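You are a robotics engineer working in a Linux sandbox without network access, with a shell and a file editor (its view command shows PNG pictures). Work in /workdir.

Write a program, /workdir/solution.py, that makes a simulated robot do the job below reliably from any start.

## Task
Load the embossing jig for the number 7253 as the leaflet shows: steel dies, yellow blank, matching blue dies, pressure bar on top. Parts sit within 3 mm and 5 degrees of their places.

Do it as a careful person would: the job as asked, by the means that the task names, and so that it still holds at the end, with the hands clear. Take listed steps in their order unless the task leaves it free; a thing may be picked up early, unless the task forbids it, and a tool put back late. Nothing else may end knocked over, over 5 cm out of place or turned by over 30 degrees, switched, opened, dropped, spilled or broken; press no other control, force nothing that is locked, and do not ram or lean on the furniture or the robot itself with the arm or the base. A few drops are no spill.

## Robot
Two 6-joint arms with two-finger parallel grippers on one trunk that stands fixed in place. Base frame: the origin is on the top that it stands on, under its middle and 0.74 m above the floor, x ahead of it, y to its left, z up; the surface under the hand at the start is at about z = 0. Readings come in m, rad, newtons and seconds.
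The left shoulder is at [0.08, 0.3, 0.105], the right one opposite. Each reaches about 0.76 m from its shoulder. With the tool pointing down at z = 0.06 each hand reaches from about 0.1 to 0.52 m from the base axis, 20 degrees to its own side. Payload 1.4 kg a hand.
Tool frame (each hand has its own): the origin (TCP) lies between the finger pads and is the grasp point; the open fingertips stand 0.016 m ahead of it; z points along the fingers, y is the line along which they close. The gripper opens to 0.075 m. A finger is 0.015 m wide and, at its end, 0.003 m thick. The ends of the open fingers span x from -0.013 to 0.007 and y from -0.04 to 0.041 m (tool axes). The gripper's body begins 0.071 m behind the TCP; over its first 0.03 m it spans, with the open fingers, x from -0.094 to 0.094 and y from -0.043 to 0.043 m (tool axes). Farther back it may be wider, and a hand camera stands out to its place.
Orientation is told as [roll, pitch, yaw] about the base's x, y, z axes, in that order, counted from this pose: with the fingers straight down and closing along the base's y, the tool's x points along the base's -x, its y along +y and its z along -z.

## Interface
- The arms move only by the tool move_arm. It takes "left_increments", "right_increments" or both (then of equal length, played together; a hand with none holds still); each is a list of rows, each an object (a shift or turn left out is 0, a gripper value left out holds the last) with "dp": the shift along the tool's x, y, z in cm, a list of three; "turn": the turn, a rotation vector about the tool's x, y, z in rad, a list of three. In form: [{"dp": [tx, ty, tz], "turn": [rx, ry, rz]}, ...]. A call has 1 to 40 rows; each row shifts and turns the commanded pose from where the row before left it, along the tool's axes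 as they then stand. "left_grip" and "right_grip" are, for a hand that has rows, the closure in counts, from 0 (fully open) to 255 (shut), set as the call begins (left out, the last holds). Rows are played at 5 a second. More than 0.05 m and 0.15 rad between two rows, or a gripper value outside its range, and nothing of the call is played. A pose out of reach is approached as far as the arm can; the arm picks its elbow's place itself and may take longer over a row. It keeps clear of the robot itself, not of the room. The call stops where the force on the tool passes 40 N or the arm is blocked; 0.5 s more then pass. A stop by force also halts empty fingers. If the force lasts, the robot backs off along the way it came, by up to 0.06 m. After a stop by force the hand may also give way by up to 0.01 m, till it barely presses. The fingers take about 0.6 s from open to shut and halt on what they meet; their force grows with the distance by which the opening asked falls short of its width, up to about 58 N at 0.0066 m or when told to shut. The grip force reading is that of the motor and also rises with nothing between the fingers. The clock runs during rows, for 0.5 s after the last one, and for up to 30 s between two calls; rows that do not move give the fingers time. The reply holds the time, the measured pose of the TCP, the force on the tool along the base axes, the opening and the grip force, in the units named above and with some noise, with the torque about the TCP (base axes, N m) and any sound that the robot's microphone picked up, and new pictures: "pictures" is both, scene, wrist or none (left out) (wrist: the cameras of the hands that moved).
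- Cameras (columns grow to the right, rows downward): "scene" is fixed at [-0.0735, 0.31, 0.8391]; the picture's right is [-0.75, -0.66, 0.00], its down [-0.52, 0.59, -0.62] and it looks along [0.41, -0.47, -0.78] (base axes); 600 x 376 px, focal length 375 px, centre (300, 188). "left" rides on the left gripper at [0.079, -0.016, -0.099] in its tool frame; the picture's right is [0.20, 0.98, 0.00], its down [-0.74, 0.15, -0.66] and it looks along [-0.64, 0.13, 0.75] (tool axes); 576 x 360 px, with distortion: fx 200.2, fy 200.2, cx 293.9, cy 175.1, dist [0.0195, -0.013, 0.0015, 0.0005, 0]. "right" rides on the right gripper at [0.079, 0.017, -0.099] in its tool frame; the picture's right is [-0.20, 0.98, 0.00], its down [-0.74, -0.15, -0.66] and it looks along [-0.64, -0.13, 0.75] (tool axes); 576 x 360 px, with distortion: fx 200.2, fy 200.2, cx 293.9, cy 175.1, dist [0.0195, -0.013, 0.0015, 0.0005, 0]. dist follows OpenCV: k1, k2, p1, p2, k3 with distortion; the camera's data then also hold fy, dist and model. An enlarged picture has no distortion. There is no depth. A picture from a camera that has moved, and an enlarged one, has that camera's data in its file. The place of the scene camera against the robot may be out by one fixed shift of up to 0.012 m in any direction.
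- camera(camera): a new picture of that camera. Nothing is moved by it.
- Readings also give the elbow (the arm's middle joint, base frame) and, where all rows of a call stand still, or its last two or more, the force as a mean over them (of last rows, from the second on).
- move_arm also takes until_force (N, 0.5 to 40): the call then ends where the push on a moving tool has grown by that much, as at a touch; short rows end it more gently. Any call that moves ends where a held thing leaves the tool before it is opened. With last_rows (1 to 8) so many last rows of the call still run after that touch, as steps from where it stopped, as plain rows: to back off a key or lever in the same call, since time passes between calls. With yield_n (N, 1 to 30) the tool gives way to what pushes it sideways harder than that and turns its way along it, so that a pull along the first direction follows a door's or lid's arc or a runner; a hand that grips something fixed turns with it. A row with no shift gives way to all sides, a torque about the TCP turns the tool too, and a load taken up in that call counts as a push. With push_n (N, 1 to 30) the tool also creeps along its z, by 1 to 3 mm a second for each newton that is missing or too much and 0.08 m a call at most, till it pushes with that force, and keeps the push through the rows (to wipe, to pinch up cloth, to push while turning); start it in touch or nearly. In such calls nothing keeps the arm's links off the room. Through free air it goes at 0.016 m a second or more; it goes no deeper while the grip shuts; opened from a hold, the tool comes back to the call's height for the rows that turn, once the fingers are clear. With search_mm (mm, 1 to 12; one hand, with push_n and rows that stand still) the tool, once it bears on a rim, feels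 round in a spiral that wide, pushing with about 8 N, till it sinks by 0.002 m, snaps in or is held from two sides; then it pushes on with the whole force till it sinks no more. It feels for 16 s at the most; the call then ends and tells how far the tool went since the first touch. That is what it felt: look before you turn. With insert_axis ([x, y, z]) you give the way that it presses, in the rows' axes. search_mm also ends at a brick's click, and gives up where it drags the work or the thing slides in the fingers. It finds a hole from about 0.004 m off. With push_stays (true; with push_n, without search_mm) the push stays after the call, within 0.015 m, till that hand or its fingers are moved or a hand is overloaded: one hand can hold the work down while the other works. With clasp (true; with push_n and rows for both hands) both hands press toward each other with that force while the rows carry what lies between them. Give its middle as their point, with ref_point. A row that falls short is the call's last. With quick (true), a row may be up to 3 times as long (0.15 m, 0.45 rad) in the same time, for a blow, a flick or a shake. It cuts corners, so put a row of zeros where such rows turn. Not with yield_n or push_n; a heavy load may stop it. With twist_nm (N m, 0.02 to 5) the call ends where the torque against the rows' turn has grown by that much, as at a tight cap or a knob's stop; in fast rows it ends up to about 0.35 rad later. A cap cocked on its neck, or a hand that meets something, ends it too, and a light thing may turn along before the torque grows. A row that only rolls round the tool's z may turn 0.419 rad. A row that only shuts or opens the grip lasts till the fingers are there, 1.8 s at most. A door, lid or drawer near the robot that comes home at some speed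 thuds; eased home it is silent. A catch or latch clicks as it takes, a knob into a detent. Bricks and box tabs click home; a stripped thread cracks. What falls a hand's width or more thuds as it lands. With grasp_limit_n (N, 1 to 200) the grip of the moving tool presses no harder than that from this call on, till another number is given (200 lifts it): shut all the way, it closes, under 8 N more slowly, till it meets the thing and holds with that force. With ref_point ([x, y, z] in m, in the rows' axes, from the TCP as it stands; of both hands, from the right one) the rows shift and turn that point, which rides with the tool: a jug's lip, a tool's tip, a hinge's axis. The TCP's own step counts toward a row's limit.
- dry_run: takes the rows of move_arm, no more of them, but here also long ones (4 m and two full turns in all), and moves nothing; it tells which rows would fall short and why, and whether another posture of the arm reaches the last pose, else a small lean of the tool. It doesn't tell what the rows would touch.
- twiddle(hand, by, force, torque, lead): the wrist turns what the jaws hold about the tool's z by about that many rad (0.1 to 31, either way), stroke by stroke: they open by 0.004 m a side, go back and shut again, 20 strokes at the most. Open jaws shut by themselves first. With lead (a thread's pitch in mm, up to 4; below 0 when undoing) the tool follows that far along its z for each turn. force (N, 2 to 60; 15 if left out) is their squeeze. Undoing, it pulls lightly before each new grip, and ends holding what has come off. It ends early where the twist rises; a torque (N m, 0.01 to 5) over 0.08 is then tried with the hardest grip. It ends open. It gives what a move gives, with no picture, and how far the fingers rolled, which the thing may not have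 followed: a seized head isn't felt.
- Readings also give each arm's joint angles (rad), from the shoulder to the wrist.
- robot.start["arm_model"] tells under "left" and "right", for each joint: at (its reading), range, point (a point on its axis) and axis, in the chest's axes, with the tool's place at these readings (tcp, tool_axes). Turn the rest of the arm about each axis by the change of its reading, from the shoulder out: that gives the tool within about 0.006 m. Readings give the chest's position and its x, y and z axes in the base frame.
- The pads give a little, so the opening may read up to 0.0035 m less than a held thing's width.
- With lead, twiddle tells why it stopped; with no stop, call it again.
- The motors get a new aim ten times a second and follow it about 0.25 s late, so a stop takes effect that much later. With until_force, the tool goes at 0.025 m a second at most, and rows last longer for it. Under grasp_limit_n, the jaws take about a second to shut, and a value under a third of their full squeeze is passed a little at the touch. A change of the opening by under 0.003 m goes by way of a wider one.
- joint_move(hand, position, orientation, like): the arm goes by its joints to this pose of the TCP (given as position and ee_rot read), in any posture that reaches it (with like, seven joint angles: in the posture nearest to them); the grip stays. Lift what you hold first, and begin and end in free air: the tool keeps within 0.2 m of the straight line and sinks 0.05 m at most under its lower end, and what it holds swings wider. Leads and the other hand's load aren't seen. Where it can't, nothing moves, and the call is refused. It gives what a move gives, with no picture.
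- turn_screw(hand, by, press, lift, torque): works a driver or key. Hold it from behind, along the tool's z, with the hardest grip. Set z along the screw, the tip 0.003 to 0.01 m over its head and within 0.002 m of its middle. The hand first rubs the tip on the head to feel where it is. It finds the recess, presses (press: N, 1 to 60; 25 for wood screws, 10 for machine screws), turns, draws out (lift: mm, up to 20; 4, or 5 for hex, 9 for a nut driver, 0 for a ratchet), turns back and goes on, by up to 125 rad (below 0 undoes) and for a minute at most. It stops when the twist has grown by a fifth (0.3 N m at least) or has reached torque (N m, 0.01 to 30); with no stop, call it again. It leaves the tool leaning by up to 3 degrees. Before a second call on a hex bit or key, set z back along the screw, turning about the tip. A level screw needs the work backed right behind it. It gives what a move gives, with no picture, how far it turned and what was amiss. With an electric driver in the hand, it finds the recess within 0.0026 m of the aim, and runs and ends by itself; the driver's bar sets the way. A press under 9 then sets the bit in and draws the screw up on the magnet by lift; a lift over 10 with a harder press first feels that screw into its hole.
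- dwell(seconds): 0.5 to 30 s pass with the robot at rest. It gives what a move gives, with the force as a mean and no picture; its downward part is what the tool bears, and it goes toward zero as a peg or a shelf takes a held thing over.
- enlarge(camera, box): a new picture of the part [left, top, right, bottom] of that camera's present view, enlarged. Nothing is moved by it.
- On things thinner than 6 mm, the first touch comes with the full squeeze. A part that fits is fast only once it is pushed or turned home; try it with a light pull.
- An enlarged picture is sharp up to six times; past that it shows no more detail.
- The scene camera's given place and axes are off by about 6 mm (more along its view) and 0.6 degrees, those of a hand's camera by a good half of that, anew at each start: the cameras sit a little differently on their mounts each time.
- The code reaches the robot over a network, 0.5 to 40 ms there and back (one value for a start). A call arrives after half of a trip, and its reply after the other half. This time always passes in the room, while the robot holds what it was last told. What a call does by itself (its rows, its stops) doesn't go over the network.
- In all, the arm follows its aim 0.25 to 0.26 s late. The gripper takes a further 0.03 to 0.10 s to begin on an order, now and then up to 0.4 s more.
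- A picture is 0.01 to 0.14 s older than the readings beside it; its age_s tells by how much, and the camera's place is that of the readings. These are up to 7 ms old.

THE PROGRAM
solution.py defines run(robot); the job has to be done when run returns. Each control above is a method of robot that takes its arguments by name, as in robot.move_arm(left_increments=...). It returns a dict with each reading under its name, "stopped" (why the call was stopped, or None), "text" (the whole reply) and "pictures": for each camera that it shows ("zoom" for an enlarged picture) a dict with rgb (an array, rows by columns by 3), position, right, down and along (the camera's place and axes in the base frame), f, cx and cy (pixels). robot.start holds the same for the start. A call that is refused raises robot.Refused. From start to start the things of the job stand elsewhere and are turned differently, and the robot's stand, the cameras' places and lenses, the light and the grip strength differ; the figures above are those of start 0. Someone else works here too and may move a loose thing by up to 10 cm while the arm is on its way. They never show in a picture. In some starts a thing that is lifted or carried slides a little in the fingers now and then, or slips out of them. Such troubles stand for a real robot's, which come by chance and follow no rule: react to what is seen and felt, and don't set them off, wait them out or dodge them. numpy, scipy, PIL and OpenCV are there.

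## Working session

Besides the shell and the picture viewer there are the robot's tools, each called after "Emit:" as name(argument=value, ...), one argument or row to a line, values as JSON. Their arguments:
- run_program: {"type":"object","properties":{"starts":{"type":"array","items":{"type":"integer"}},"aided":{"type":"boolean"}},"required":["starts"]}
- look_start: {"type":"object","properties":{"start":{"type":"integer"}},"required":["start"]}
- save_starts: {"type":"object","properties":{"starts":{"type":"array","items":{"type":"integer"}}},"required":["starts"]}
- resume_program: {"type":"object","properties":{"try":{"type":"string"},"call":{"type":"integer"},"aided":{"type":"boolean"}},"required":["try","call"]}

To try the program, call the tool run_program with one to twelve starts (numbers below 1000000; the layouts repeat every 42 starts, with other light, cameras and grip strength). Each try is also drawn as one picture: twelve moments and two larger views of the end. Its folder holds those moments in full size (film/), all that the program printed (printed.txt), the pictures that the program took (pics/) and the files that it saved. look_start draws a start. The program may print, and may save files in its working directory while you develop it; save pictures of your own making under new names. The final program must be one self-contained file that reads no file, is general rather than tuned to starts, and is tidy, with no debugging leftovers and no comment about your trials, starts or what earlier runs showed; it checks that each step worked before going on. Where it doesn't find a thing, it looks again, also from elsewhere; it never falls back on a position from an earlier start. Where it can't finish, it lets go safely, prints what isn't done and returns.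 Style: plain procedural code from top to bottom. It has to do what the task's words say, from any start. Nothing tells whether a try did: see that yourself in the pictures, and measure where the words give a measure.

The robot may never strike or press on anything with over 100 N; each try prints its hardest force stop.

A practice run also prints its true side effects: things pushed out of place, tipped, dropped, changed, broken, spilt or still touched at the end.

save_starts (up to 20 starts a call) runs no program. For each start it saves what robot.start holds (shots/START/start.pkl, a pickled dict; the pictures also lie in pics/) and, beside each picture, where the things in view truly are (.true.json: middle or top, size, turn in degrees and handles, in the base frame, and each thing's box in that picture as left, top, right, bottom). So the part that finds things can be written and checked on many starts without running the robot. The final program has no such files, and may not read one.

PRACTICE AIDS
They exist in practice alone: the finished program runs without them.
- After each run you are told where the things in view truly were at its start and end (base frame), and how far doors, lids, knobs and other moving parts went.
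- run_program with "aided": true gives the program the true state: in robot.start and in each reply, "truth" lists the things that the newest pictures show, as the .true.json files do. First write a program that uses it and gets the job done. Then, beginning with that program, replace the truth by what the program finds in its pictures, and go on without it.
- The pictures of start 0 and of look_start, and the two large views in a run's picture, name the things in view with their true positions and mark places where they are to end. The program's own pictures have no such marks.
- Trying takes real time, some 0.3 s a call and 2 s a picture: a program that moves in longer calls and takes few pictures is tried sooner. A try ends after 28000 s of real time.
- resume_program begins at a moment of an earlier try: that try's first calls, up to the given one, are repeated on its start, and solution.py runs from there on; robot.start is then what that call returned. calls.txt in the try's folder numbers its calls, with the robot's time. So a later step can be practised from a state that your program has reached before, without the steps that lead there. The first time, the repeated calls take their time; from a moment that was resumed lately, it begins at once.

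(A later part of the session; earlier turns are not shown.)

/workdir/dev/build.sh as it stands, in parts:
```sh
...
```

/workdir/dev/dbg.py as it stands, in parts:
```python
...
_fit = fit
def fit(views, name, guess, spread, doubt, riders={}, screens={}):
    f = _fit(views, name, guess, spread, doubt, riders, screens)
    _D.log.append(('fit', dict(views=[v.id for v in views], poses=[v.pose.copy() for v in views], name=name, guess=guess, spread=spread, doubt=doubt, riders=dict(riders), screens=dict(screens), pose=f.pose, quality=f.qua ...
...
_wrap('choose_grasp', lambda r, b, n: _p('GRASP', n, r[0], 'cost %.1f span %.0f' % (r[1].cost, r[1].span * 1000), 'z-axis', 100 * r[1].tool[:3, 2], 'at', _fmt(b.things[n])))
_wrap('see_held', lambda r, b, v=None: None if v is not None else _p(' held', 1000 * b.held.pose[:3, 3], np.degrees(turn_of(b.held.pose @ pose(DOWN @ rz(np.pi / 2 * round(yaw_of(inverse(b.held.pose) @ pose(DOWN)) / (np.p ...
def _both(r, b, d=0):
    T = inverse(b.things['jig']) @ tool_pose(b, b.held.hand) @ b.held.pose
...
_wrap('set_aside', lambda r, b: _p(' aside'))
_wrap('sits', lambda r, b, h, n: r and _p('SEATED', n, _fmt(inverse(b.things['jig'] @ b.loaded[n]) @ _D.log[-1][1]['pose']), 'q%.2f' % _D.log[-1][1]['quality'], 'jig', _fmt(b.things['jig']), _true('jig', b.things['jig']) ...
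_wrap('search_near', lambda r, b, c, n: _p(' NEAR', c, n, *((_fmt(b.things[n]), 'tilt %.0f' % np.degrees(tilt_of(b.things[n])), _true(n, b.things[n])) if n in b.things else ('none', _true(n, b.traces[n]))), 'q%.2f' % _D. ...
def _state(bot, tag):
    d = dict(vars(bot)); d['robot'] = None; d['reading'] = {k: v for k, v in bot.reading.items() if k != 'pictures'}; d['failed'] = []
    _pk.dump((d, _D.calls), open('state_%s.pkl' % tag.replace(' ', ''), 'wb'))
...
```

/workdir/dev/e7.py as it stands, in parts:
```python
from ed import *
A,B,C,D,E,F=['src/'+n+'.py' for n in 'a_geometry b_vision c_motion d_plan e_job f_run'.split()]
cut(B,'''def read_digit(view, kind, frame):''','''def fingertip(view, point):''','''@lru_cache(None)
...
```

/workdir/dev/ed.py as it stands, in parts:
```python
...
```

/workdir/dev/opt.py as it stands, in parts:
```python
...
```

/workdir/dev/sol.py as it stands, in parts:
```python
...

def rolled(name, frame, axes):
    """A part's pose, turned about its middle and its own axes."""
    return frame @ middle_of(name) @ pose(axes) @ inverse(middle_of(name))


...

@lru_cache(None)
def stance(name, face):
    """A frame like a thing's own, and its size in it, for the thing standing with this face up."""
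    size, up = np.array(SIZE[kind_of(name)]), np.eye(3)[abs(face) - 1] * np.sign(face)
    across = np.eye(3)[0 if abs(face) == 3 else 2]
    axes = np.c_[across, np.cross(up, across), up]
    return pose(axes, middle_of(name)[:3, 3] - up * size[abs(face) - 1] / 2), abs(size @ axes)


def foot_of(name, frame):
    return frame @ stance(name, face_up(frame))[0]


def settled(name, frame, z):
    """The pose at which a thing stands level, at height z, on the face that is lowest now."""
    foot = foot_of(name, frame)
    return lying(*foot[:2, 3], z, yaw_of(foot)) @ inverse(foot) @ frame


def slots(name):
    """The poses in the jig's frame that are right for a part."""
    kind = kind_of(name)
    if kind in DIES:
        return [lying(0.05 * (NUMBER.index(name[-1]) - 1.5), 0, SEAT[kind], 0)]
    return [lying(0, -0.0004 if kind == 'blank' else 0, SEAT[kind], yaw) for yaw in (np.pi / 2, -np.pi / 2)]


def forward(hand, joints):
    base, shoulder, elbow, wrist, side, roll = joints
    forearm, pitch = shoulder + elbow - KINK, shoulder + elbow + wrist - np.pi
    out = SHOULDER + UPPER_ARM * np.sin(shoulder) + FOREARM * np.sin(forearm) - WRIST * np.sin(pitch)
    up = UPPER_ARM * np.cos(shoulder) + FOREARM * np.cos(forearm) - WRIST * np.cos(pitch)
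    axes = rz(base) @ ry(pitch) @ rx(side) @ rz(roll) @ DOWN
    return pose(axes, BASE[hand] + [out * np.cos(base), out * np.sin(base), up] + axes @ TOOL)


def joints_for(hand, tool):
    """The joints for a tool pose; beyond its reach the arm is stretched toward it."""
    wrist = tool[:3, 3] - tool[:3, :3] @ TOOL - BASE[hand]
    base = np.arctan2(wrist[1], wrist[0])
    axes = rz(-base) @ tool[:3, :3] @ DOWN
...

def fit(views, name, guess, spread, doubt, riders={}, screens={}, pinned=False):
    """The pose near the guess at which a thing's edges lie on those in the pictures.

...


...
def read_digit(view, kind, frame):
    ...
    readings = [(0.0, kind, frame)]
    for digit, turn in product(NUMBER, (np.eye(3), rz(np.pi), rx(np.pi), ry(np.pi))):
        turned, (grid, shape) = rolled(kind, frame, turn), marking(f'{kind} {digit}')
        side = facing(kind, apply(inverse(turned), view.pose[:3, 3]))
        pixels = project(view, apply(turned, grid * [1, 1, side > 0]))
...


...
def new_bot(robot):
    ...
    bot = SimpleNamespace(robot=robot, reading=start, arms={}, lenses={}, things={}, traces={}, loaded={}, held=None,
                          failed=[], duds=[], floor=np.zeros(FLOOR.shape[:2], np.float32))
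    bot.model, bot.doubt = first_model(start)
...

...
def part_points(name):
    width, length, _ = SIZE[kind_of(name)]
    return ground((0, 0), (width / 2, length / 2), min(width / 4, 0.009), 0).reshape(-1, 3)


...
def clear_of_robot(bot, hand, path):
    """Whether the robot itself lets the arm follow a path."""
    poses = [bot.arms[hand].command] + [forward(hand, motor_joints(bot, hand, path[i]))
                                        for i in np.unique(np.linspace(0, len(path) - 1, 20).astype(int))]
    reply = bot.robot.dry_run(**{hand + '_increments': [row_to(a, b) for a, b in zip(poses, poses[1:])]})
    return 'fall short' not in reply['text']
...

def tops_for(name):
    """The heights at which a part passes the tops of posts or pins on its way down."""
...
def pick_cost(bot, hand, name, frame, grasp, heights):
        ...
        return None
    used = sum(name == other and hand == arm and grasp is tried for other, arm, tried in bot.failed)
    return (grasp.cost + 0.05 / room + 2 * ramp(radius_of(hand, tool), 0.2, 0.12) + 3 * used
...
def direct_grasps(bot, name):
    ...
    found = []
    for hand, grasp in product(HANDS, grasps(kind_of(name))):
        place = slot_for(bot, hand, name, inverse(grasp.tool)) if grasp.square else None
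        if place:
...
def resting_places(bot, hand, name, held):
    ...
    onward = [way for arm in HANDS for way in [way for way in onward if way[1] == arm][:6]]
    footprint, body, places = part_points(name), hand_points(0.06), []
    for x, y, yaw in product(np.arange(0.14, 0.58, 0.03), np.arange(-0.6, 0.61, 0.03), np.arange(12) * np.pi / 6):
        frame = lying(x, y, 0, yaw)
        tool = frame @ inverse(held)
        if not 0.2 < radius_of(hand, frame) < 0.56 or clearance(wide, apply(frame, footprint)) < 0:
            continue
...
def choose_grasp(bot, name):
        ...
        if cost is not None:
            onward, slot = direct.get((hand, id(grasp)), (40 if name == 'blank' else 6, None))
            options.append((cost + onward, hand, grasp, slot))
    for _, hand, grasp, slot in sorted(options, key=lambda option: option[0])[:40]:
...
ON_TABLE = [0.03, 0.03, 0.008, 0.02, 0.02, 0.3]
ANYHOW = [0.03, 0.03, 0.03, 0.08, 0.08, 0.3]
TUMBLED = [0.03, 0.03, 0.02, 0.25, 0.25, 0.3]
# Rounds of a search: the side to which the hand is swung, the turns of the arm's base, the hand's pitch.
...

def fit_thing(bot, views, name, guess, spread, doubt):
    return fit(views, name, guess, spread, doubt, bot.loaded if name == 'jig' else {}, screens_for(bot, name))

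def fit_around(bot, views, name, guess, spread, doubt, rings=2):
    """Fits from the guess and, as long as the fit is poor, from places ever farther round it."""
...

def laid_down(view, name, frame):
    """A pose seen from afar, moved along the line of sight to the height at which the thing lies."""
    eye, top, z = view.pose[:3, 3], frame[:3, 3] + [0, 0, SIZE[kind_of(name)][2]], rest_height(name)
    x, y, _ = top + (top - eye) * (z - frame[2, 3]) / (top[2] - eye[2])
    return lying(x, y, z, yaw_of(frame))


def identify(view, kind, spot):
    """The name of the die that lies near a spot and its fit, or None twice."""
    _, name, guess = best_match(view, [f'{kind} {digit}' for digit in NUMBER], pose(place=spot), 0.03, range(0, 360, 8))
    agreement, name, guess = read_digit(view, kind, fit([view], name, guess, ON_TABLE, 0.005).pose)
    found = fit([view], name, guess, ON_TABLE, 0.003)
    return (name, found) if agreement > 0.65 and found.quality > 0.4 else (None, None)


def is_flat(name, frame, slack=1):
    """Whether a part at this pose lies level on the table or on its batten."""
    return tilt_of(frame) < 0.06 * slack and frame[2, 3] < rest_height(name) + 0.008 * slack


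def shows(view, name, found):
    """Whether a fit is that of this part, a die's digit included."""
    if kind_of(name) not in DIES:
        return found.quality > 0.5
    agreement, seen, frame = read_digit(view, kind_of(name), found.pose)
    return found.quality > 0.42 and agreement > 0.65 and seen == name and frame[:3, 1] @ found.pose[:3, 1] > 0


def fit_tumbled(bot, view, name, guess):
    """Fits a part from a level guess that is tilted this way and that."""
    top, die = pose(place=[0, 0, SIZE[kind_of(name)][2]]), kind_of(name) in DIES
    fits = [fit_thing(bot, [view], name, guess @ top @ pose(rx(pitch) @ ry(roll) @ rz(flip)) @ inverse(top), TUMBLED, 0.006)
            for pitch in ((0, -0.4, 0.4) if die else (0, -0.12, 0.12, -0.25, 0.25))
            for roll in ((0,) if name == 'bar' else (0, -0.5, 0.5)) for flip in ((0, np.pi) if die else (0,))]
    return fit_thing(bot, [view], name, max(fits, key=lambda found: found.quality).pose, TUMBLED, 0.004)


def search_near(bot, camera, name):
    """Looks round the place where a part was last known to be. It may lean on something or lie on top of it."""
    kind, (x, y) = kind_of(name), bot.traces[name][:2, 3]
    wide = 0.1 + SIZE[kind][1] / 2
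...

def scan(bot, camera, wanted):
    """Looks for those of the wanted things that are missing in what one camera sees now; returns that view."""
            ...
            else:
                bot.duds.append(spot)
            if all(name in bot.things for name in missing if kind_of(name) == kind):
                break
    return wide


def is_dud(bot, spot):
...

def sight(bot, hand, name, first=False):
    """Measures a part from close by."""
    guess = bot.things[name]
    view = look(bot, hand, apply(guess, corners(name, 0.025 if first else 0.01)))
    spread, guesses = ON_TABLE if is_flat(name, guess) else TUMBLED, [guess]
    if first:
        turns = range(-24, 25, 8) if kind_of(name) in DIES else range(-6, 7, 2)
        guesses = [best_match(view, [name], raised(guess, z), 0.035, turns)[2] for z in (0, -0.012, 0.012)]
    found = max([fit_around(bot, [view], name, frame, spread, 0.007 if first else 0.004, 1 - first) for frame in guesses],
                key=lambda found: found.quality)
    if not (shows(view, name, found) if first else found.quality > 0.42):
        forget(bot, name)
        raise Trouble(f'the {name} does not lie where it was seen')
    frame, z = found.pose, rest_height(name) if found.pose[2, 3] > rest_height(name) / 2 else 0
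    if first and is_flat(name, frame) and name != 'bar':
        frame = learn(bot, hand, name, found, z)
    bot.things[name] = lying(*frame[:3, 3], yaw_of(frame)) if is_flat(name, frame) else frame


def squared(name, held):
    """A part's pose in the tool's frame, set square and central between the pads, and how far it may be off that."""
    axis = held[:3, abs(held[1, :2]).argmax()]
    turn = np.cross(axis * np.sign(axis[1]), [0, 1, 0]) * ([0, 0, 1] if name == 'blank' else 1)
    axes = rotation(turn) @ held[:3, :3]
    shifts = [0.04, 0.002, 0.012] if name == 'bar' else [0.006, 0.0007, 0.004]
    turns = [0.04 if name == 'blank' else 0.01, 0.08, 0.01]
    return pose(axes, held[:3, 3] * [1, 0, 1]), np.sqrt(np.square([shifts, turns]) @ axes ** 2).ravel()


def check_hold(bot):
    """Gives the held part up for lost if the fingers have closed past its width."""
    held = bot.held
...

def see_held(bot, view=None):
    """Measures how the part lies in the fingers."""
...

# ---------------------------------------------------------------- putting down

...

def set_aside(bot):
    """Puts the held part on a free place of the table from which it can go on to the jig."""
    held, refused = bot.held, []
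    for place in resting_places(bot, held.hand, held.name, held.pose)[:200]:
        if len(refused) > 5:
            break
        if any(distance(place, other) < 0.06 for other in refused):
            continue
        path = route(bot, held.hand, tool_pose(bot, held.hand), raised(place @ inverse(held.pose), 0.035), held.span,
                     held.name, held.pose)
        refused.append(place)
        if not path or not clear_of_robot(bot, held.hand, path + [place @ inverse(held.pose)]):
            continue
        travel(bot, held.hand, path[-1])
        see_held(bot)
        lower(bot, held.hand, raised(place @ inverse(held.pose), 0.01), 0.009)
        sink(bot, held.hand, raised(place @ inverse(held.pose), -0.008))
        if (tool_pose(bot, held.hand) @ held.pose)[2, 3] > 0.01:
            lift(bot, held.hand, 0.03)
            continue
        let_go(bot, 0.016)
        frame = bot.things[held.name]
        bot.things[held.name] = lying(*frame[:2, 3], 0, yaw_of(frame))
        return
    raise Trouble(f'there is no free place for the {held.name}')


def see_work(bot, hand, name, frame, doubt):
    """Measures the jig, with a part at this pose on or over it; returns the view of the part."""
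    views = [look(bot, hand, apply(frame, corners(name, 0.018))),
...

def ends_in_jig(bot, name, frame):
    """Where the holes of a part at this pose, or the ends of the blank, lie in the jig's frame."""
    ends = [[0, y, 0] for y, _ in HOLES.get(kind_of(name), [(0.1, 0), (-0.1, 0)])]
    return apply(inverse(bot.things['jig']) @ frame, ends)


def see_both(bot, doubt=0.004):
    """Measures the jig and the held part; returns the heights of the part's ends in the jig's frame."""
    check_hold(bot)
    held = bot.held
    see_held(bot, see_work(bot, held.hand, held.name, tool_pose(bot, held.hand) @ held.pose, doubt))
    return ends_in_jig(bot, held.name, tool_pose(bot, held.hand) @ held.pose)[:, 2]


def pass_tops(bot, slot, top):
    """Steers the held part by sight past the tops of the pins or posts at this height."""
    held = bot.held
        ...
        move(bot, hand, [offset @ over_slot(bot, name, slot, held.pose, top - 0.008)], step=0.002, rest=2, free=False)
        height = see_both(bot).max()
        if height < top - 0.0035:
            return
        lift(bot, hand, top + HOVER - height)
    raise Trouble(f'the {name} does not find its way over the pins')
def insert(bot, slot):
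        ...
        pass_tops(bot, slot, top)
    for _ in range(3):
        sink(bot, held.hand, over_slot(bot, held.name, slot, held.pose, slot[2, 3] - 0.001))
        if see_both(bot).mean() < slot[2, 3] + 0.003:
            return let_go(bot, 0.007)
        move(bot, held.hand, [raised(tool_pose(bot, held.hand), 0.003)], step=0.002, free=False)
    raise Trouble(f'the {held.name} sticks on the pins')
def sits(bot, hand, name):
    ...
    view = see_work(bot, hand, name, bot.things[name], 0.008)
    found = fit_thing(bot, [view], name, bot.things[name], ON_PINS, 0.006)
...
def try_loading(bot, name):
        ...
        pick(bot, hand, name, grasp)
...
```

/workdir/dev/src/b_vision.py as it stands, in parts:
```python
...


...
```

```bash
cd /workdir/dev; cat > e8.py <<'E'
from ed import *
A,B,C,D,E,F=['src/'+n+'.py' for n in 'a_geometry b_vision c_motion d_plan e_job f_run'.split()]
sub(A,'''def rolled(name, frame, axes):
    """A part's pose, turned about its middle and its own axes."""
    return frame @ middle_of(name) @ pose(axes) @ inverse(middle_of(name))
''','''def flips(name, frame):
    """The four poses of a part that fill the same box."""
    return [frame @ middle_of(name) @ pose(np.diag(signs)) @ inverse(middle_of(name))
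            for signs in ((1, 1, 1), (-1, -1, 1), (1, -1, -1), (-1, 1, -1))]
''')
sub(B,'''    for digit, turn in product(NUMBER, (np.eye(3), rz(np.pi), rx(np.pi), ry(np.pi))):
        turned, (grid, shape) = rolled(kind, frame, turn), marking(f'{kind} {digit}')
''','''    for digit, turned in product(NUMBER, flips(kind, frame)):
        grid, shape = marking(f'{kind} {digit}')
''')
sub(C,'failed=[]','tried=[]')
sub(D,'''    return ground((0, 0), (width / 2, length / 2), min(width / 4, 0.009), 0).reshape(-1, 3)
''','''    return np.vstack([*ground((0, 0), (width / 2, length / 2), min(width / 4, 0.009), 0), corners(name)])
''',
'''    """Whether the robot itself lets the arm follow a path."""
    poses = [bot.arms[hand].command] + [forward(hand, motor_joints(bot, hand, path[i]))
                                        for i in np.unique(np.linspace(0, len(path) - 1, 20).astype(int))]
''','''    """Whether the robot itself lets the arm follow a path, even a little nearer to its base."""
    path = [path[i] for i in np.unique(np.linspace(0, len(path) - 1, 20).astype(int))]
    path = [at_radius(hand, frame, radius_of(hand, frame) - 0.012 * (radius_of(hand, frame) < 0.17)) for frame in path]
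    poses = [bot.arms[hand].command] + [forward(hand, motor_joints(bot, hand, frame)) for frame in path]
''','bot.failed','bot.tried')
cut(D,'''@lru_cache(None)
def grasps(kind):''','''def tops_for(name):''','''@lru_cache(None)
def grasps(kind, face):
    """The ways to hold a part that has this face up: the tool's pose in the part's frame and how wide it opens.

    The blank is held off its middle, so that the camera sees its end, and the bar tilted so that it sees a hole.
    """
    foot, (width, length, height) = stance(kind, face)
    die, shifts, found = kind in DIES, {'blank': [0.05], 'bar': [-0.004]}.get(kind, [0, 0.018]), []
    for quarter, pitch, lean, skew, shift, snug in product((1, 3, 0, 2), (0, 10, -10, 20, -20, 28, 35, -35, 40, 44),
                                                           (0, 6, -6, 12, -12), (0, 15, -15, 30, -30), shifts, (0, 1)):
        across, aside = quarter % 2 == 1, shift - shifts[0]
        if (not die and (skew or not across)) or (not across and (skew or aside or lean)) or (snug and (skew or lean)):
            continue
        span = width / np.cos(np.radians(skew)) + 0.02 * np.tan(np.radians(abs(skew))) if across else length
        wide, slant = min(span + (0.009 if snug else 0.013 if lean else 0.02), OPEN), np.sin(np.radians(abs(lean)))
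        low = max(0.003, 0.0005 + slant * wide / 2, height / 2 - FINGERTIP_RADIUS)
        low = -0.005 - slant * span / 2 if kind == 'blank' else low + 0.003 * snug
        heading = rz(quarter * np.pi / 2)
        axes = heading @ rz(np.radians(skew)) @ rx(np.radians(lean)) @ ry(-np.radians(pitch)) @ DOWN
        tool = foot @ pose(axes, heading @ [-shift, 0, low + FINGERTIP_RADIUS] - axes @ FINGERTIP)
        cost = ((pitch + 2) / 18) ** 2 + abs(lean) / 3 + abs(skew) / 6 + aside / 0.005 + (0 if across else 2) + 7 * snug
        found.append(SimpleNamespace(cost=cost + (kind == 'bar') * 3 * ramp(pitch, 10, -10), tool=tool, wide=wide,
                                     span=width if across else length, up=foot[:3, 2],
                                     square=face == 3 and not (skew or aside or (lean and kind != 'blank'))))
    return found


def laying(name, held):
    """(cost, pose as it is let go, pose at rest) for putting a held part down with its top as far up as can be.

    A die that was found on its side is tilted till it falls flat; one found upside down is stood on its side.
    """
    for cost, face, slack in ((0, 3, 0.87), (15, 1, 0.28), (15, -1, 0.28), (30, -3, 0.3), (30, 2, 0.1), (30, -2, 0.1)):
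        rest = inverse(stance(name, face)[0])
        tool = rest @ inverse(held)
        pitch = np.arctan2(tool[2, 0], -tool[2, 2])
        excess = pitch - np.clip(pitch, -0.72, 0.72)
        if abs(tool[2, 1]) < 0.4 and abs(excess) < slack:
            tilted = tool @ pose(ry(-excess)) @ held
            box = apply(tilted, corners(name))
            return cost + 8 * abs(excess) * (1 + 4 * (face != 3)), shifted(tilted, -np.r_[box.mean(0)[:2], box[:, 2].min()]), rest
    return 60, np.eye(4), np.eye(4)


''')
sub(D,'''    for hand, grasp in product(HANDS, grasps(kind_of(name))):
        place =''','''    for hand, grasp in product(HANDS, grasps(kind_of(name), 3)):
        place =''',
'''    footprint, body, places = part_points(name), hand_points(0.06), []
''','''    footprint, body, hold, places = part_points(name), hand_points(0.06), laying(name, held)[1] @ inverse(held), []
''','''        tool = frame @ inverse(held)
        if not 0.2''','''        tool = frame @ hold
        if not 0.2''',
'''    for hand, grasp in product(HANDS, grasps(kind_of(name))):
        cost =''','''    for hand, grasp in product(HANDS, grasps(kind_of(name), face_up(frame))):
        cost =''',
'''            onward, slot = direct.get((hand, id(grasp)), (40 if name == 'blank' else 6, None))
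''','''            detour = (40 if name == 'blank' else 6) + laying(name, inverse(grasp.tool))[0]
            onward, slot = direct.get((hand, id(grasp)), (detour, None))
''')
cut(E,'''def fit_thing(''','''def fit_around(''','''def fit_thing(bot, views, name, guess, spread, doubt, pinned=False):
    return fit(views, name, guess, spread, doubt, bot.loaded if name == 'jig' else {}, screens_for(bot, name), pinned)


''')
cut(E,'''def laid_down(''','''def scan(''','''def laid_down(view, name, frame):
    """A pose seen from afar, moved along the line of sight to the height at which the thing lies."""
    foot, z = foot_of(name, frame)[:3, 3], rest_height(name)
    ray = foot + [0, 0, stance(name, face_up(frame))[1][2]] - view.pose[:3, 3]
    return settled(name, shifted(frame, ray * (z - foot[2]) / ray[2]), z)


def identify(view, kind, spot):
    """The name of the die that lies near a spot and its fit, or None twice."""
    _, name, guess = best_match(view, [f'{kind} {digit}' for digit in NUMBER], pose(place=spot), 0.03, range(0, 360, 8))
    agreement, name, guess = read_digit(view, kind, fit([view], name, guess, ON_TABLE, 0.005).pose)
    found = fit([view], name, guess, ON_TABLE, 0.003) if agreement > 0.65 else None
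    return (name, found) if found and found.quality > 0.4 else (None, None)


def is_level(name, frame, slack=1):
    """Whether a part at this pose lies level, with any face up, on the table or on its batten."""
    foot = foot_of(name, frame)
    return tilt_of(foot) < 0.06 * slack and foot[2, 3] < rest_height(name) + 0.008 * slack


def shows(view, name, found):
    """Whether a fit is that of this part. A die must show its digit the right way round, or none if it is hidden."""
    kind, side = kind_of(name), facing(name, apply(inverse(found.pose), view.pose[:3, 3]))
    if kind not in DIES:
        return found.quality > 0.5
    agreement, seen, frame = read_digit(view, kind, found.pose)
    if side == 0 or (side, kind) == (-1, 'steel'):
        return found.quality > 0.55 and agreement < 0.45
    return found.quality > 0.42 and agreement > 0.65 and seen == name and np.allclose(frame, found.pose)


def fit_tumbled(bot, view, name, guess):
    """The pose of a part, fitted from a level guess that is turned and tilted this way and that, or None."""
    top, die = pose(place=[0, 0, SIZE[kind_of(name)][2]]), kind_of(name) in DIES
    guesses = [guess @ top @ pose(rx(pitch) @ ry(roll) @ rz(flip)) @ inverse(top)
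               for pitch in ((0, -0.4, 0.4) if die else (0, -0.12, 0.12, -0.25, 0.25))
               for roll in ((0,) if name == 'bar' else (0, -0.5, 0.5)) for flip in ((0, np.pi) if die else (0,))]
    fits = [fit_thing(bot, [view], name, frame, TUMBLED, 0.006)
            for frame in (guesses if face_up(guess) == 3 else flips(name, guess))]
    for rough in sorted(fits, key=lambda found: -found.quality)[:4]:
        found = fit_thing(bot, [view], name, rough.pose, TUMBLED, 0.004)
        if shows(view, name, found) and foot_of(name, found.pose)[2, 3] > -0.02:
            return found.pose
    return None


def search_near(bot, camera, name, place, reach):
    """Looks round a place for a part that may have fallen over, lean on something or lie on top of it."""
    kind, (x, y), wide = kind_of(name), place[:2], reach + SIZE[kind_of(name)][1] / 2
    view = look(bot, camera, np.array(list(product((x - wide, x + wide), (y - wide, y + wide), (0.02,)))))
    others = {other: frame for other, frame in screens_for(bot, name).items() if kind_of(other) == kind}
    turns, close = range(0, 360, 8) if kind in DIES else range(0, 180, 3), None
    for face, heights in [(3, (0, 0.018)), (3, (0.036, 0.055))] + [(1, (0, 0.02)), (-3, (0, 0.02)), (2, (0,))] * (kind in DIES):
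        guess = max((best_match(view, [name], lying(x, y, z, 0) @ inverse(stance(name, face)[0]), reach, turns, others)
                     for z in heights), key=lambda match: match[0])[2]
        if close is None or not visible(close, apply(guess, corners(name, 0.008)), {}).all():
            close = look(bot, camera, apply(guess, corners(name, 0.025)))
        frame = fit_tumbled(bot, close, name, guess)
        if frame is not None:
            far = distance(close.pose, frame) > 0.3
            bot.things[name] = laid_down(close, name, frame) if far and is_level(name, frame, 2) else frame
            return


''')
sub(E,'''                search_near(bot, camera, name)
''','''                search_near(bot, camera, name, bot.traces[name][:3, 3], 0.1)
''','''            else:
                bot.duds.append(spot)
''','''            else:
                bot.duds.append(spot)
                for name in missing:
                    if kind_of(name) == kind and name in bot.traces and name not in bot.things:
                        search_near(bot, camera, name, spot, 0.025)
''')
cut(F,'''def sight(''','''def check_hold(''','''def sight(bot, hand, name, first=False):
    """Measures a part from close by."""
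    guess = bot.things[name]
    view = look(bot, hand, apply(guess, corners(name, 0.025 if first else 0.01)))
    spread, guesses = ON_TABLE if is_level(name, guess) and abs(face_up(guess)) == 3 else TUMBLED, [guess]
    if first:
        turns = range(-24, 25, 8) if kind_of(name) in DIES else range(-6, 7, 2)
        guesses = [best_match(view, [name], raised(guess, z), 0.035, turns)[2] for z in (0, -0.012, 0.012)]
    found = max([fit_around(bot, [view], name, frame, spread, 0.007 if first else 0.004, 1 - first) for frame in guesses],
                key=lambda found: found.quality)
    if not (shows(view, name, found) if first else found.quality > 0.42):
        forget(bot, name)
        raise Trouble(f'the {name} does not lie where it was seen')
    frame, z = found.pose, rest_height(name) if found.pose[2, 3] > rest_height(name) / 2 else 0
    if first and is_level(name, frame) and face_up(frame) == 3 and name != 'bar':
        frame = learn(bot, hand, name, found, z)
    bot.things[name] = settled(name, frame, foot_of(name, frame)[2, 3]) if is_level(name, frame) else frame


def squared(name, held):
    """A part's pose in the tool's frame, set square and central between the pads, and how far it may be off that."""
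    axis = held[:3, abs(held[1, :3]).argmax()]
    turn = np.cross(axis * np.sign(axis[1]), [0, 1, 0]) * ([0, 0, 1] if name == 'blank' else 1)
    axes, middle = rotation(turn) @ held[:3, :3], (held @ middle_of(name))[:3, 3]
    shifts = [0.04, 0.002, 0.012] if name == 'bar' else [0.006, 0.0007, 0.004]
    turns = [0.04 if name == 'blank' else 0.01, 0.08, 0.01]
    return (pose(axes, middle * [1, 0, 1]) @ inverse(middle_of(name)),
            np.sqrt(np.square([shifts, turns]) @ axes ** 2).ravel())


''')
cut(F,'''def see_held(''','''# ---------------------------------------------------------------- putting down''','''def see_held(bot, view=None, pinned=False):
    """Measures how the part lies in the fingers; returns whether it could be made out."""
    check_hold(bot)
    held, tool = bot.held, tool_pose(bot, bot.held.hand)
    views = [view or look(bot, held.hand, apply(tool @ held.pose, corners(held.name, 0.015)))]
    if held.name == 'bar':
        holes, middle = apply(held.pose, [[0, y, SIZE['bar'][2]] for y, _ in HOLES['bar']]), held.pose[:3, 3]
        hole = holes[holes[:, 0].argmin()]
        views += [look(bot, held.hand, apply(tool, [point])) for point in (hole, middle + 0.6 * (middle - hole))]
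    guess, spread = squared(held.name, held.pose)
    if pinned and held.name == 'bar':
        spread[1] = 0.0005
    best = fit(views, held.name, tool @ guess, spread, 0.006 if held.name == 'bar' else 0.004, pinned=pinned)
    for x, z, turn in SLIDES if best.quality < 0.6 else []:
        slid = tool @ pose(ry(turn), [0 if pinned else x, 0, z]) @ guess
        found = fit(views, held.name, slid, spread, 0.005, pinned=pinned)
        best = found if found.quality > best.quality + 0.03 else best
    if best.quality > 0.35:
        held.pose = inverse(tool) @ best.pose
    return best.quality > 0.35


def approach(bot, name):
    """Takes a hand over the part; returns the hand and the grasp."""
    hand, grasp = choose_grasp(bot, name)
    planned = bot.things[name]
    bot.tried.append((name, hand, grasp))
    travel(bot, hand, viewpoint(bot, hand, name, grasp), grasp.wide)
    sight(bot, hand, name, first=True)
    if distance(bot.things[name], planned) > 0.03 or np.linalg.norm(turn_of(inverse(planned) @ bot.things[name])) > 0.2:
        bot.tried.pop()
        raise Trouble(f'the {name} has been moved')
    return hand, grasp


def pick(bot, hand, name, grasp):
    def above(height):
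        return bot.things[name] @ shifted(grasp.tool, height * grasp.up)

    if kind_of(name) not in DIES:
        travel(bot, hand, within_reach(bot, hand, above(0.035)))
        sight(bot, hand, name)
    for height in (0.018 if abs(face_up(bot.things[name])) == 3 else 0.03, 0.001, 0, 0):
        if tool_pose(bot, hand)[2, 3] < above(height)[2, 3] + 0.001:
            move(bot, hand, [above(height + 0.008)], step=0.005)
        lower(bot, hand, above(height), 0.005, bot.things[name][:3, :3] @ grasp.up)
        sight(bot, hand, name)
        miss = (inverse(bot.things[name]) @ tool_pose(bot, hand) - grasp.tool)[:3, 3]
        high, aside = miss @ grasp.up, np.linalg.norm(np.cross(miss, grasp.up))
        if aside < 0.0035 and -0.003 < high < 0.0015:
            break
    if aside > 0.007 or abs(high) > 0.004:
        raise Trouble(f'the fingers have not got down beside the {name}')
    in_tool = inverse(tool_pose(bot, hand)) @ bot.things[name]
    grip(bot, hand, 0.0, grasp_limit_n=30 if name == 'blank' else 200)
    if not grasp.span - 0.0045 < opening(bot, hand) < grasp.span + 0.003:
        grip(bot, hand, grasp.wide)
        raise Trouble(f'the fingers have missed the {name}')
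    if name == 'blank' and is_level(name, bot.things[name]) and bot.things[name][2, 3] > BATTEN / 2:
        stamp(bot.floor, apply(bot.things[name], np.c_[rectangle(0.024, 0.16), np.zeros(4)]), BATTEN)
    bot.held = SimpleNamespace(name=name, hand=hand, pose=squared(name, in_tool)[0], span=grasp.span, tries=0)
    lift(bot, hand, 0.028)


''')
cut(F,'''def set_aside(bot):''','''def see_work(''','''def set_aside(bot):
    """Puts the held part on a free place of the table from which it can go on to the jig."""
    held, refused = bot.held, []
    _, tilted, rest = laying(held.name, held.pose)
    for place in resting_places(bot, held.hand, held.name, held.pose)[:200]:
        if len(refused) > 5:
            break
        if any(distance(place, other) < 0.06 for other in refused):
            continue
        tool = place @ tilted @ inverse(held.pose)
        path = route(bot, held.hand, tool_pose(bot, held.hand), raised(tool, 0.035), held.span, held.name, held.pose)
        refused.append(place)
        if not path or not clear_of_robot(bot, held.hand, path + [tool]):
            continue
        travel(bot, held.hand, path[-1])
        see_held(bot)
        tool = place @ tilted @ inverse(held.pose)
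        lower(bot, held.hand, raised(tool, 0.01), 0.009)
        sink(bot, held.hand, raised(tool, -0.008))
        if tool_pose(bot, held.hand)[2, 3] > tool[2, 3] + 0.01:
            lift(bot, held.hand, 0.03)
            continue
        let_go(bot, 0.016)
        bot.things[held.name] = settled(held.name, bot.things[held.name] @ inverse(tilted) @ rest, 0)
        return
    raise Trouble(f'there is no free place for the {held.name}')


''')
cut(F,'''def ends_in_jig(''','''def pass_tops(''','''def ends_in_jig(bot, name, frame):
    """Where the holes of a part at this pose, or the blank's edges by the outer pins, lie in the jig's frame."""
    ends = [(x, y, 0) for y in (0.08, -0.08) for x in (0.0225, -0.0225)]
    return apply(inverse(bot.things['jig']) @ frame, ends if name == 'blank' else [(0, y, 0) for y, _ in HOLES[kind_of(name)]])


def see_both(bot, doubt=0.004, pinned=False):
    """Measures the jig and the held part; returns the heights of the part's two ends in the jig's frame."""
    check_hold(bot)
    held = bot.held
    if not see_held(bot, see_work(bot, held.hand, held.name, tool_pose(bot, held.hand) @ held.pose, doubt), pinned):
        raise Trouble(f'the {held.name} cannot be made out in the fingers')
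    return ends_in_jig(bot, held.name, tool_pose(bot, held.hand) @ held.pose)[:, 2].reshape(2, -1).min(1)


''')
sub(F,'''        height = see_both(bot).max()
        if height < top - 0.0035:
            return
''','''        height = see_both(bot, pinned=True).max()
        if height < top - 0.0035:
            return
''','''    for _ in range(3):
        sink(''','''    for short in (0.003, 0.005, 0.008):
        sink(''','''        if see_both(bot).mean() < slot[2, 3] + 0.003:
            return let_go(bot, 0.007)
''','''        if see_both(bot, pinned=True).mean() < slot[2, 3] + short + 0.003 * (held.name == 'blank'):
            return let_go(bot, 0.007)
''','''    found = fit_thing(bot, [view], name, bot.things[name], ON_PINS, 0.006)
''','''    found = max((fit_thing(bot, [view], name, guess, ON_PINS, 0.006, pinned=True)
                 for guess in (bot.things[name], bot.things['jig'] @ slot)), key=lambda found: found.quality)
''','''    hand = bot.held.hand
    place = slot_for(bot, hand, name, bot.held.pose)
''','''    hand, bot.held.tries = bot.held.hand, bot.held.tries + 1
    place = slot_for(bot, hand, name, bot.held.pose) if see_held(bot) and bot.held.tries < 4 else None
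''')
sub('dbg.py','''def fit(views, name, guess, spread, doubt, riders={}, screens={}):
    f = _fit(views, name, guess, spread, doubt, riders, screens)''','''def fit(views, name, guess, spread, doubt, riders={}, screens={}, pinned=False):
    f = _fit(views, name, guess, spread, doubt, riders, screens, pinned)''',"lambda r, b, v=None: None if","lambda r, b, v=None, p=0: None if",
"np.degrees(turn_of(b.held.pose @ pose(DOWN @ rz(np.pi / 2 * round(yaw_of(inverse(b.held.pose) @ pose(DOWN)) / (np.pi / 2))))))","'n', np.round(100 * b.held.pose[:3, 2]), r",
"def _both(r, b, d=0):","def _both(r, b, d=0, pinned=0):","lambda r, b, c, n: _p(' NEAR'","lambda r, b, c, n, *a: _p(' NEAR'","d['failed']","d['tried']",
"_fmt(inverse(b.things['jig'] @ b.loaded[n]) @ _D.log[-1][1]['pose']), 'q%.2f' % _D.log[-1][1]['quality']","_fmt(inverse(b.things['jig'] @ b.loaded[n]) @ max(_D.log[-2:], key=lambda e: e[1]['quality'])[1]['pose']), 'q%.2f' % _D.log[-1][1]['quality']")
E
python3 e8.py; ./build.sh dbg.py opt.py
cat > y3.py <<'E'
from ld import *
from mont import mont
import sol,time
V,F=load_log('../runs/020_start10/log.pkl')
bot=SimpleNamespace(things={},loaded={})
ims=[];lab=[]
for i in (220,221,227,233,234,239,240,265,270,275):
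    v=view(V[i]); sol.look=lambda *a:v; bot.things={}; t=time.time()
    search_near(bot,'x','steel 5',np.array([0.35,0.47,0]),0.025)
    T=bot.things.get('steel 5')
    print(i,'%.1fs'%(time.time()-t),None if T is None else (face_up(T),1000*(T@middle_of('steel'))[:3,3],100*T[:3,2],100*T[:3,1],facing('steel',apply(inverse(T),v.pose[:3,3]))))
    ims.append(draw(v,*(('steel 5',T) if T is not None else ()),scale=0.5 if v.rgb.shape[1]>580 else 0.55)); lab.append(str(i))
mont(ims,'o1.png',5,1,lab)
E
python3 y3.py
```

```text
220 1.9s None
221 2.0s None
227 1.3s (1, array([345.7, 452.9,  16. ]), array([ -5.2, -99.9,  -0. ]), array([-99.9,   5.2,  -0. ]), np.int64(-1))
233 1.3s (1, array([353.1, 469.2,  16. ]), array([ -2.1, 100. ,  -0. ]), array([100. ,   2.1,  -0. ]), np.int64(0))
234 1.3s (1, array([353.3, 469.2,  16. ]), array([ -1.9, 100. ,  -0. ]), array([100. ,   1.9,  -0. ]), np.int64(0))
239 1.2s (1, array([355.5, 469.4,  13.4]), array([-7.3, 99.7,  1.5]), array([ 98.2,   7.4, -17.4]), np.int64(-1))
240 1.2s (1, array([355.6, 469.4,  13.3]), array([-6. , 99.8,  1.1]), array([ 98.9,   6.1, -13.8]), np.int64(-1))
265 1.3s (1, array([346. , 452.9,  16. ]), array([ -4.3, -99.9,  -0. ]), array([-99.9,   4.3,   0. ]), np.int64(-1))
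270 1.2s (1, array([352.6, 474.5,  16. ]), array([ -1.7, 100. ,  -0. ]), array([100. ,   1.7,   0. ]), np.int64(0))
275 1.2s (1, array([354.3, 469.6,  16. ]), array([ -2.1, 100. ,   0. ]), array([100. ,   2.1,   0. ]), np.int64(0))
```

```bash
cd /workdir/dev; cat > y4.py <<'E'
from ld import *
from mont import mont
V,F=load_log('../runs/020_start10/log.pkl')
ims=[];lab=[]
for i in (220,221,239,240,265):
    v=view(V[i])
    g=best_match(v,['steel 5'],lying(0.35,0.47,0,0)@inverse(stance('steel',1)[0]),0.025,range(0,360,8))[2]
    fs=[fit([v],'steel 5',fit([v],'steel 5',x,[0.03]*3+[0.1]*3,0.006).pose,[0.03]*3+[0.1]*3,0.004) for x in flips('steel',g)]
    f=max(fs,key=lambda f:f.quality)
    r=[]
    for ch in (0,1,2):
        w=SimpleNamespace(**vars(v)); w.rgb=v.rgb[...,[ch]*3]; a=read_digit(w,'steel',f.pose); r.append((round(float(a[0]),2),a[1]))
    print(i,[round(float(x.quality),2) for x in fs],r,100*f.pose[2,:3])
    ims.append(draw(v,'steel 5',f.pose,scale=0.6)); lab.append(str(i))
mont(ims,'o1.png',5,1,lab)
E
python3 y4.py
```

```text
220 [0.74, 0.76, 0.76, 0.74] [(0.72, 'steel 5'), (0.69, 'steel 5'), (0.63, 'steel 5')] [-100.     2.3    0.5]
221 [0.72, 0.71, 0.71, 0.72] [(0.71, 'steel 5'), (0.69, 'steel 5'), (0.63, 'steel 5')] [99.9 -3.7  0.4]
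239 [0.73, 0.73, 0.72, 0.73] [(0.66, 'steel 5'), (0.59, 'steel 5'), (0.49, 'steel 5')] [-100.    -0.9   -0.5]
240 [0.75, 0.74, 0.73, 0.73] [(0.82, 'steel 5'), (0.73, 'steel 5'), (0.6, 'steel 5')] [100.    2.   -0.6]
265 [0.96, 0.78, 0.78, 0.96] [(0.32, 'steel 3'), (0.31, 'steel 3'), (0.3, 'steel 3')] [100.   -0.2   1.3]
```

View /workdir/dev/o1.png

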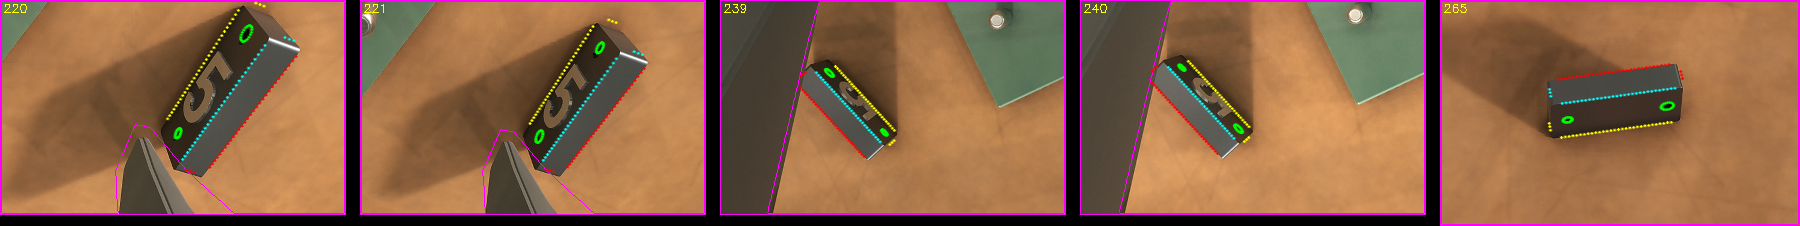

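```bash
cd /workdir/dev; cat > e9.py <<'E'
from ed import *
A,B,C,D,E,F=['src/'+n+'.py' for n in 'a_geometry b_vision c_motion d_plan e_job f_run'.split()]
sub(B,'''    return [(rim[part], tangents[part], out[part], colour, rule) for part, rule in ((~near, 'rim'), (near, 'foot'))] + [
        flat_edge((points - 0.3 * rounding * (normals + [0, 0, 1]))[apart], normals[apart], colour, 'crease')]
''','''    found = [(rim[part], tangents[part], out[part], colour, rule) for part, rule in ((~near, 'rim'), (near, 'foot'))]
    found.append(flat_edge((points - 0.3 * rounding * (normals + [0, 0, 1]))[apart], normals[apart], colour, 'crease'))
    width, length, tall = stance(name, face)[1]
    for corner in rectangle(width, length) if abs(face) < 3 else []:
        if np.prod((eye[:2] - corner) * corner) < 0:
            upright = np.array([[*corner, z] for z in np.arange(0.003, tall - 0.002, 0.001)])
            out = unit(np.cross([0, 0, 1], upright - eye))
            found.append((upright, 0 * out + [0, 0, 1], out * np.sign(out[0, :2] @ np.sign(corner)), colour, 'foot'))
    return found
''','''    lines = {'top': trace(rectangle(width, length), tall, 0.002 if kind in DIES else 0.003, 0.004)}
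''','''    lines = {'top': trace(rectangle(width, length), tall, 0.002 if kind in DIES else 0.003, min(0.004, width / 4))}
''','''            light, shape = sample(view.rgb[..., 2], pixels)[seen], shape[seen]
''','''            channel = 2 if kind == 'blue' or face_up(turned) == 3 else 0
            light, shape = sample(view.rgb[..., channel], pixels)[seen], shape[seen]
''')
sub(E,'''    fits = [fit_thing(bot, [view], name, frame, TUMBLED, 0.006)
            for frame in (guesses if face_up(guess) == 3 else flips(name, guess))]
    for rough in sorted(fits, key=lambda found: -found.quality)[:4]:
        found = fit_thing(bot, [view], name, rough.pose, TUMBLED, 0.004)
''','''    guesses, spread = (guesses, TUMBLED) if face_up(guess) == 3 else (flips(name, guess), ANYHOW)
    fits = [fit_thing(bot, [view], name, frame, spread, 0.006) for frame in guesses]
    for rough in sorted(fits, key=lambda found: -found.quality)[:4]:
        found = fit_thing(bot, [view], name, rough.pose, spread, 0.004)
''','ANYHOW = [0.03, 0.03, 0.03, 0.08, 0.08, 0.3]','ANYHOW = [0.03, 0.03, 0.03, 0.08, 0.08, 0.3]\nFALLEN = [0.02, 0.02, 0.02, 0.08, 0.08, 0.08]','(flips(name, guess), ANYHOW)','(flips(name, guess), FALLEN)',
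'''    return found.quality > 0.42 and agreement > 0.65 and seen == name and np.allclose(frame, found.pose)
''','''    return found.quality > 0.42 and agreement > (0.65 if face_up(frame) == 3 else 0.55) and seen == name and np.allclose(frame, found.pose)
''')
sub(F,'''    spread, guesses = ON_TABLE if is_level(name, guess) and abs(face_up(guess)) == 3 else TUMBLED, [guess]
''','''    spread, guesses = FALLEN if face_up(guess) != 3 else ON_TABLE if is_level(name, guess) else TUMBLED, [guess]
''')
E
python3 e9.py; ./build.sh dbg.py opt.py; python3 y4.py; python3 y3.py
```

```text
220 [0.71, 0.77, 0.77, 0.72] [(0.93, 'steel 5'), (0.88, 'steel 5'), (0.78, 'steel 5')] [-100.     1.6    0.5]
221 [0.7, 0.72, 0.72, 0.7] [(0.94, 'steel 5'), (0.9, 'steel 5'), (0.8, 'steel 5')] [-100.     1.6    0.6]
239 [0.75, 0.75, 0.75, 0.76] [(0.8, 'steel 5'), (0.71, 'steel 5'), (0.56, 'steel 5')] [-100.     0.6    0.5]
240 [0.76, 0.73, 0.73, 0.76] [(0.83, 'steel 5'), (0.74, 'steel 5'), (0.6, 'steel 5')] [100.    0.5  -0.5]
265 [0.83, 0.75, 0.75, 0.83] [(0.32, 'steel 3'), (0.31, 'steel 3'), (0.3, 'steel 3')] [100.    1.1   1.1]
220 1.4s (1, array([354.6, 470.6,  15. ]), array([   0.6, -100. ,   -0.5]), array([-100. ,   -0.6,    1.6]), np.int64(1))
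221 1.3s (1, array([354.5, 470.5,  15.1]), array([   0.6, -100. ,   -0.6]), array([-100. ,   -0.6,    1.6]), np.int64(1))
227 1.3s (1, array([347.7, 452.9,  16. ]), array([  -0.5, -100. ,   -0. ]), array([-100. ,    0.5,   -0. ]), np.int64(-1))
233 1.3s (1, array([354.6, 471.8,  16. ]), array([   1., -100.,   -0.]), array([-100.,   -1.,   -0.]), np.int64(0))
234 1.4s (1, array([354.5, 471.8,  16. ]), array([   1., -100.,    0.]), array([-100.,   -1.,    0.]), np.int64(0))
239 1.2s (1, array([357.8, 468.4,  16. ]), array([   0.5, -100. ,   -0. ]), array([-100. ,   -0.5,    0. ]), np.int64(1))
240 1.2s (1, array([357.8, 468.3,  16. ]), array([   0.6, -100. ,   -0. ]), array([-100. ,   -0.6,    0. ]), np.int64(1))
265 1.4s (1, array([347.8, 452.9,  16. ]), array([  -0.3, -100. ,   -0. ]), array([-100. ,    0.3,   -0. ]), np.int64(-1))
270 1.2s (1, array([352.6, 473.8,  16. ]), array([  3.8, -99.9,  -0. ]), array([-99.9,  -3.8,  -0. ]), np.int64(0))
275 1.2s (1, array([355.4, 472.8,  16. ]), array([ -1.4, 100. ,  -0. ]), array([100. ,   1.4,  -0. ]), np.int64(0))
```

View /workdir/dev/o1.png

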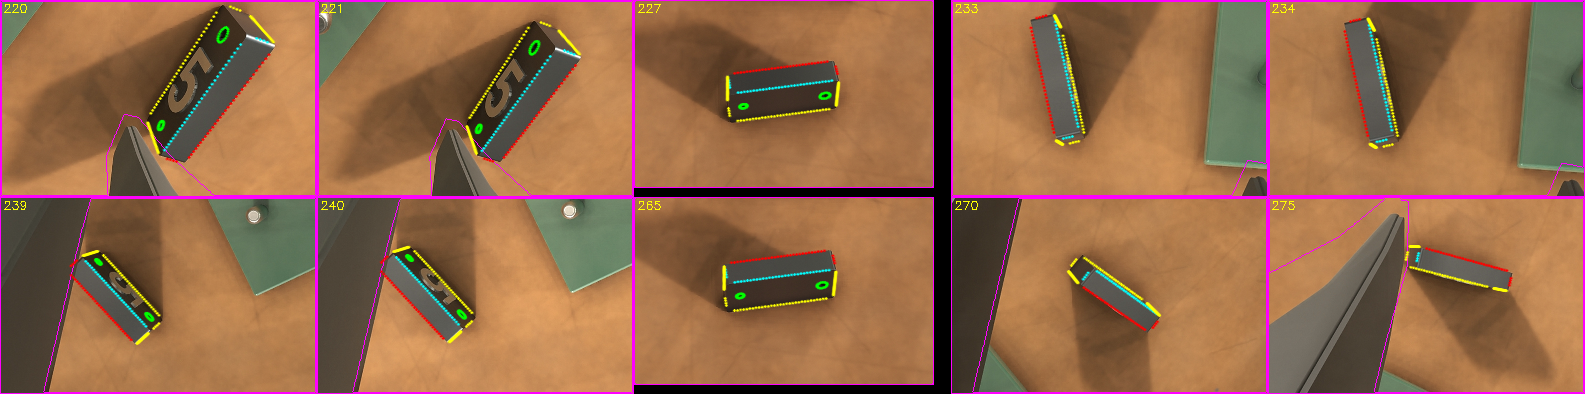

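```bash
cd /workdir/dev; cat > y5.py <<'E'
from ld import *
import time,sol
d,_=pickle.load(open('../runs/020_start10/state_steel5.pkl','rb')); bot=SimpleNamespace(**d); bot.tried=[]
bot.robot=SimpleNamespace(dry_run=lambda **k:{'text':''}); sol.park=lambda *a:None
for face,yaw in product((1,-3,2,3),(0,1,2,4)):
    bot.things['steel 5']=lying(0.359,0.468,0,yaw)@inverse(stance('steel',face)[0]); t=time.time()
    try: hand,g=choose_grasp(bot,'steel 5')
    except Trouble as e: print(face,yaw,e); continue
    t1=time.time(); c,tilted,rest=laying('steel 5',inverse(g.tool))
    pl=resting_places(bot,hand,'steel 5',inverse(g.tool))
    print(face,yaw,hand,'span',g.span,'tool z',100*(bot.things['steel 5']@g.tool)[:3,2],'cost %.1f'%c,'tilt %.0f'%np.degrees(tilt_of(tilted)),face_up(rest),len(pl),fmt(pl[0]) if pl else '','%.1f %.1fs'%(t1-t,time.time()-t1))
E
python3 y5.py
```

```text
1 0 left span 0.068 tool z [-34.2   0.  -94. ] cost 4.0 tilt 29 3 362 [350. 450.   0.] r[-0.  0.] y180.0 0.5 1.0s
1 1 left span 0.068 tool z [-18.5 -28.8 -94. ] cost 4.0 tilt 29 3 362 [350. 450.   0.] r[-0.  0.] y180.0 0.4 1.0s
1 2 left span 0.068 tool z [ 14.2 -31.1 -94. ] cost 4.0 tilt 29 3 362 [350. 450.   0.] r[-0.  0.] y180.0 0.3 1.0s
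1 4 left span 0.068 tool z [ 22.4  25.9 -94. ] cost 4.0 tilt 29 3 187 [350. 450.   0.] r[-0.  0.] y150.0 0.4 0.7s
-3 0 left span 0.068 tool z [ 69.5   0.  -71.9] cost 18.3 tilt 95 -1 174 [380. 450.   0.] r[-0.  0.] y120.0 0.5 0.7s
-3 1 left span 0.032 tool z [   0.    0. -100.] cost 30.0 tilt 180 -3 546 [350. 450.   0.] r[-0.  0.] y30.0 0.4 1.7s
-3 2 left span 0.032 tool z [   0.    0. -100.] cost 30.0 tilt 180 -3 546 [350. 450.   0.] r[-0.  0.] y30.0 0.4 1.6s
-3 4 left span 0.032 tool z [   0.    0. -100.] cost 30.0 tilt 180 -3 546 [350. 450.   0.] r[-0.  0.] y30.0 0.5 1.4s
2 0 left span 0.032 tool z [-17.4   0.  -98.5] cost 5.4 tilt 39 3 481 [350. 450.   0.] r[-0.  0.] y30.0 0.5 1.4s
2 1 left span 0.032 tool z [ -9.4 -14.6 -98.5] cost 5.4 tilt 39 3 481 [350. 450.   0.] r[-0.  0.] y30.0 0.4 1.4s
2 2 left span 0.032 tool z [ 14.2 -31.1 -94. ] cost 4.0 tilt 29 3 396 [350. 450.   0.] r[-0.  0.] y30.0 0.4 1.2s
2 4 left span 0.032 tool z [ 22.4  25.9 -94. ] cost 4.0 tilt 29 3 227 [350. 450.   0.] r[-0.  0.] y30.0 0.5 0.9s
3 0 left span 0.032 tool z [  0.   17.4 -98.5] cost 0.0 tilt 0 3 462 [350. 450.   0.] r[-0.  0.] y30.0 0.4 1.4s
3 1 left span 0.032 tool z [   0.    0. -100.] cost 0.0 tilt 0 3 546 [350. 450.   0.] r[-0.  0.] y30.0 0.4 1.6s
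3 2 left span 0.032 tool z [   0.    0. -100.] cost 0.0 tilt 0 3 546 [350. 450.   0.] r[-0.  0.] y30.0 0.3 1.6s
3 4 left span 0.032 tool z [   0.    0. -100.] cost 0.0 tilt 0 3 546 [350. 450.   0.] r[-0.  0.] y30.0 0.4 1.7s
```

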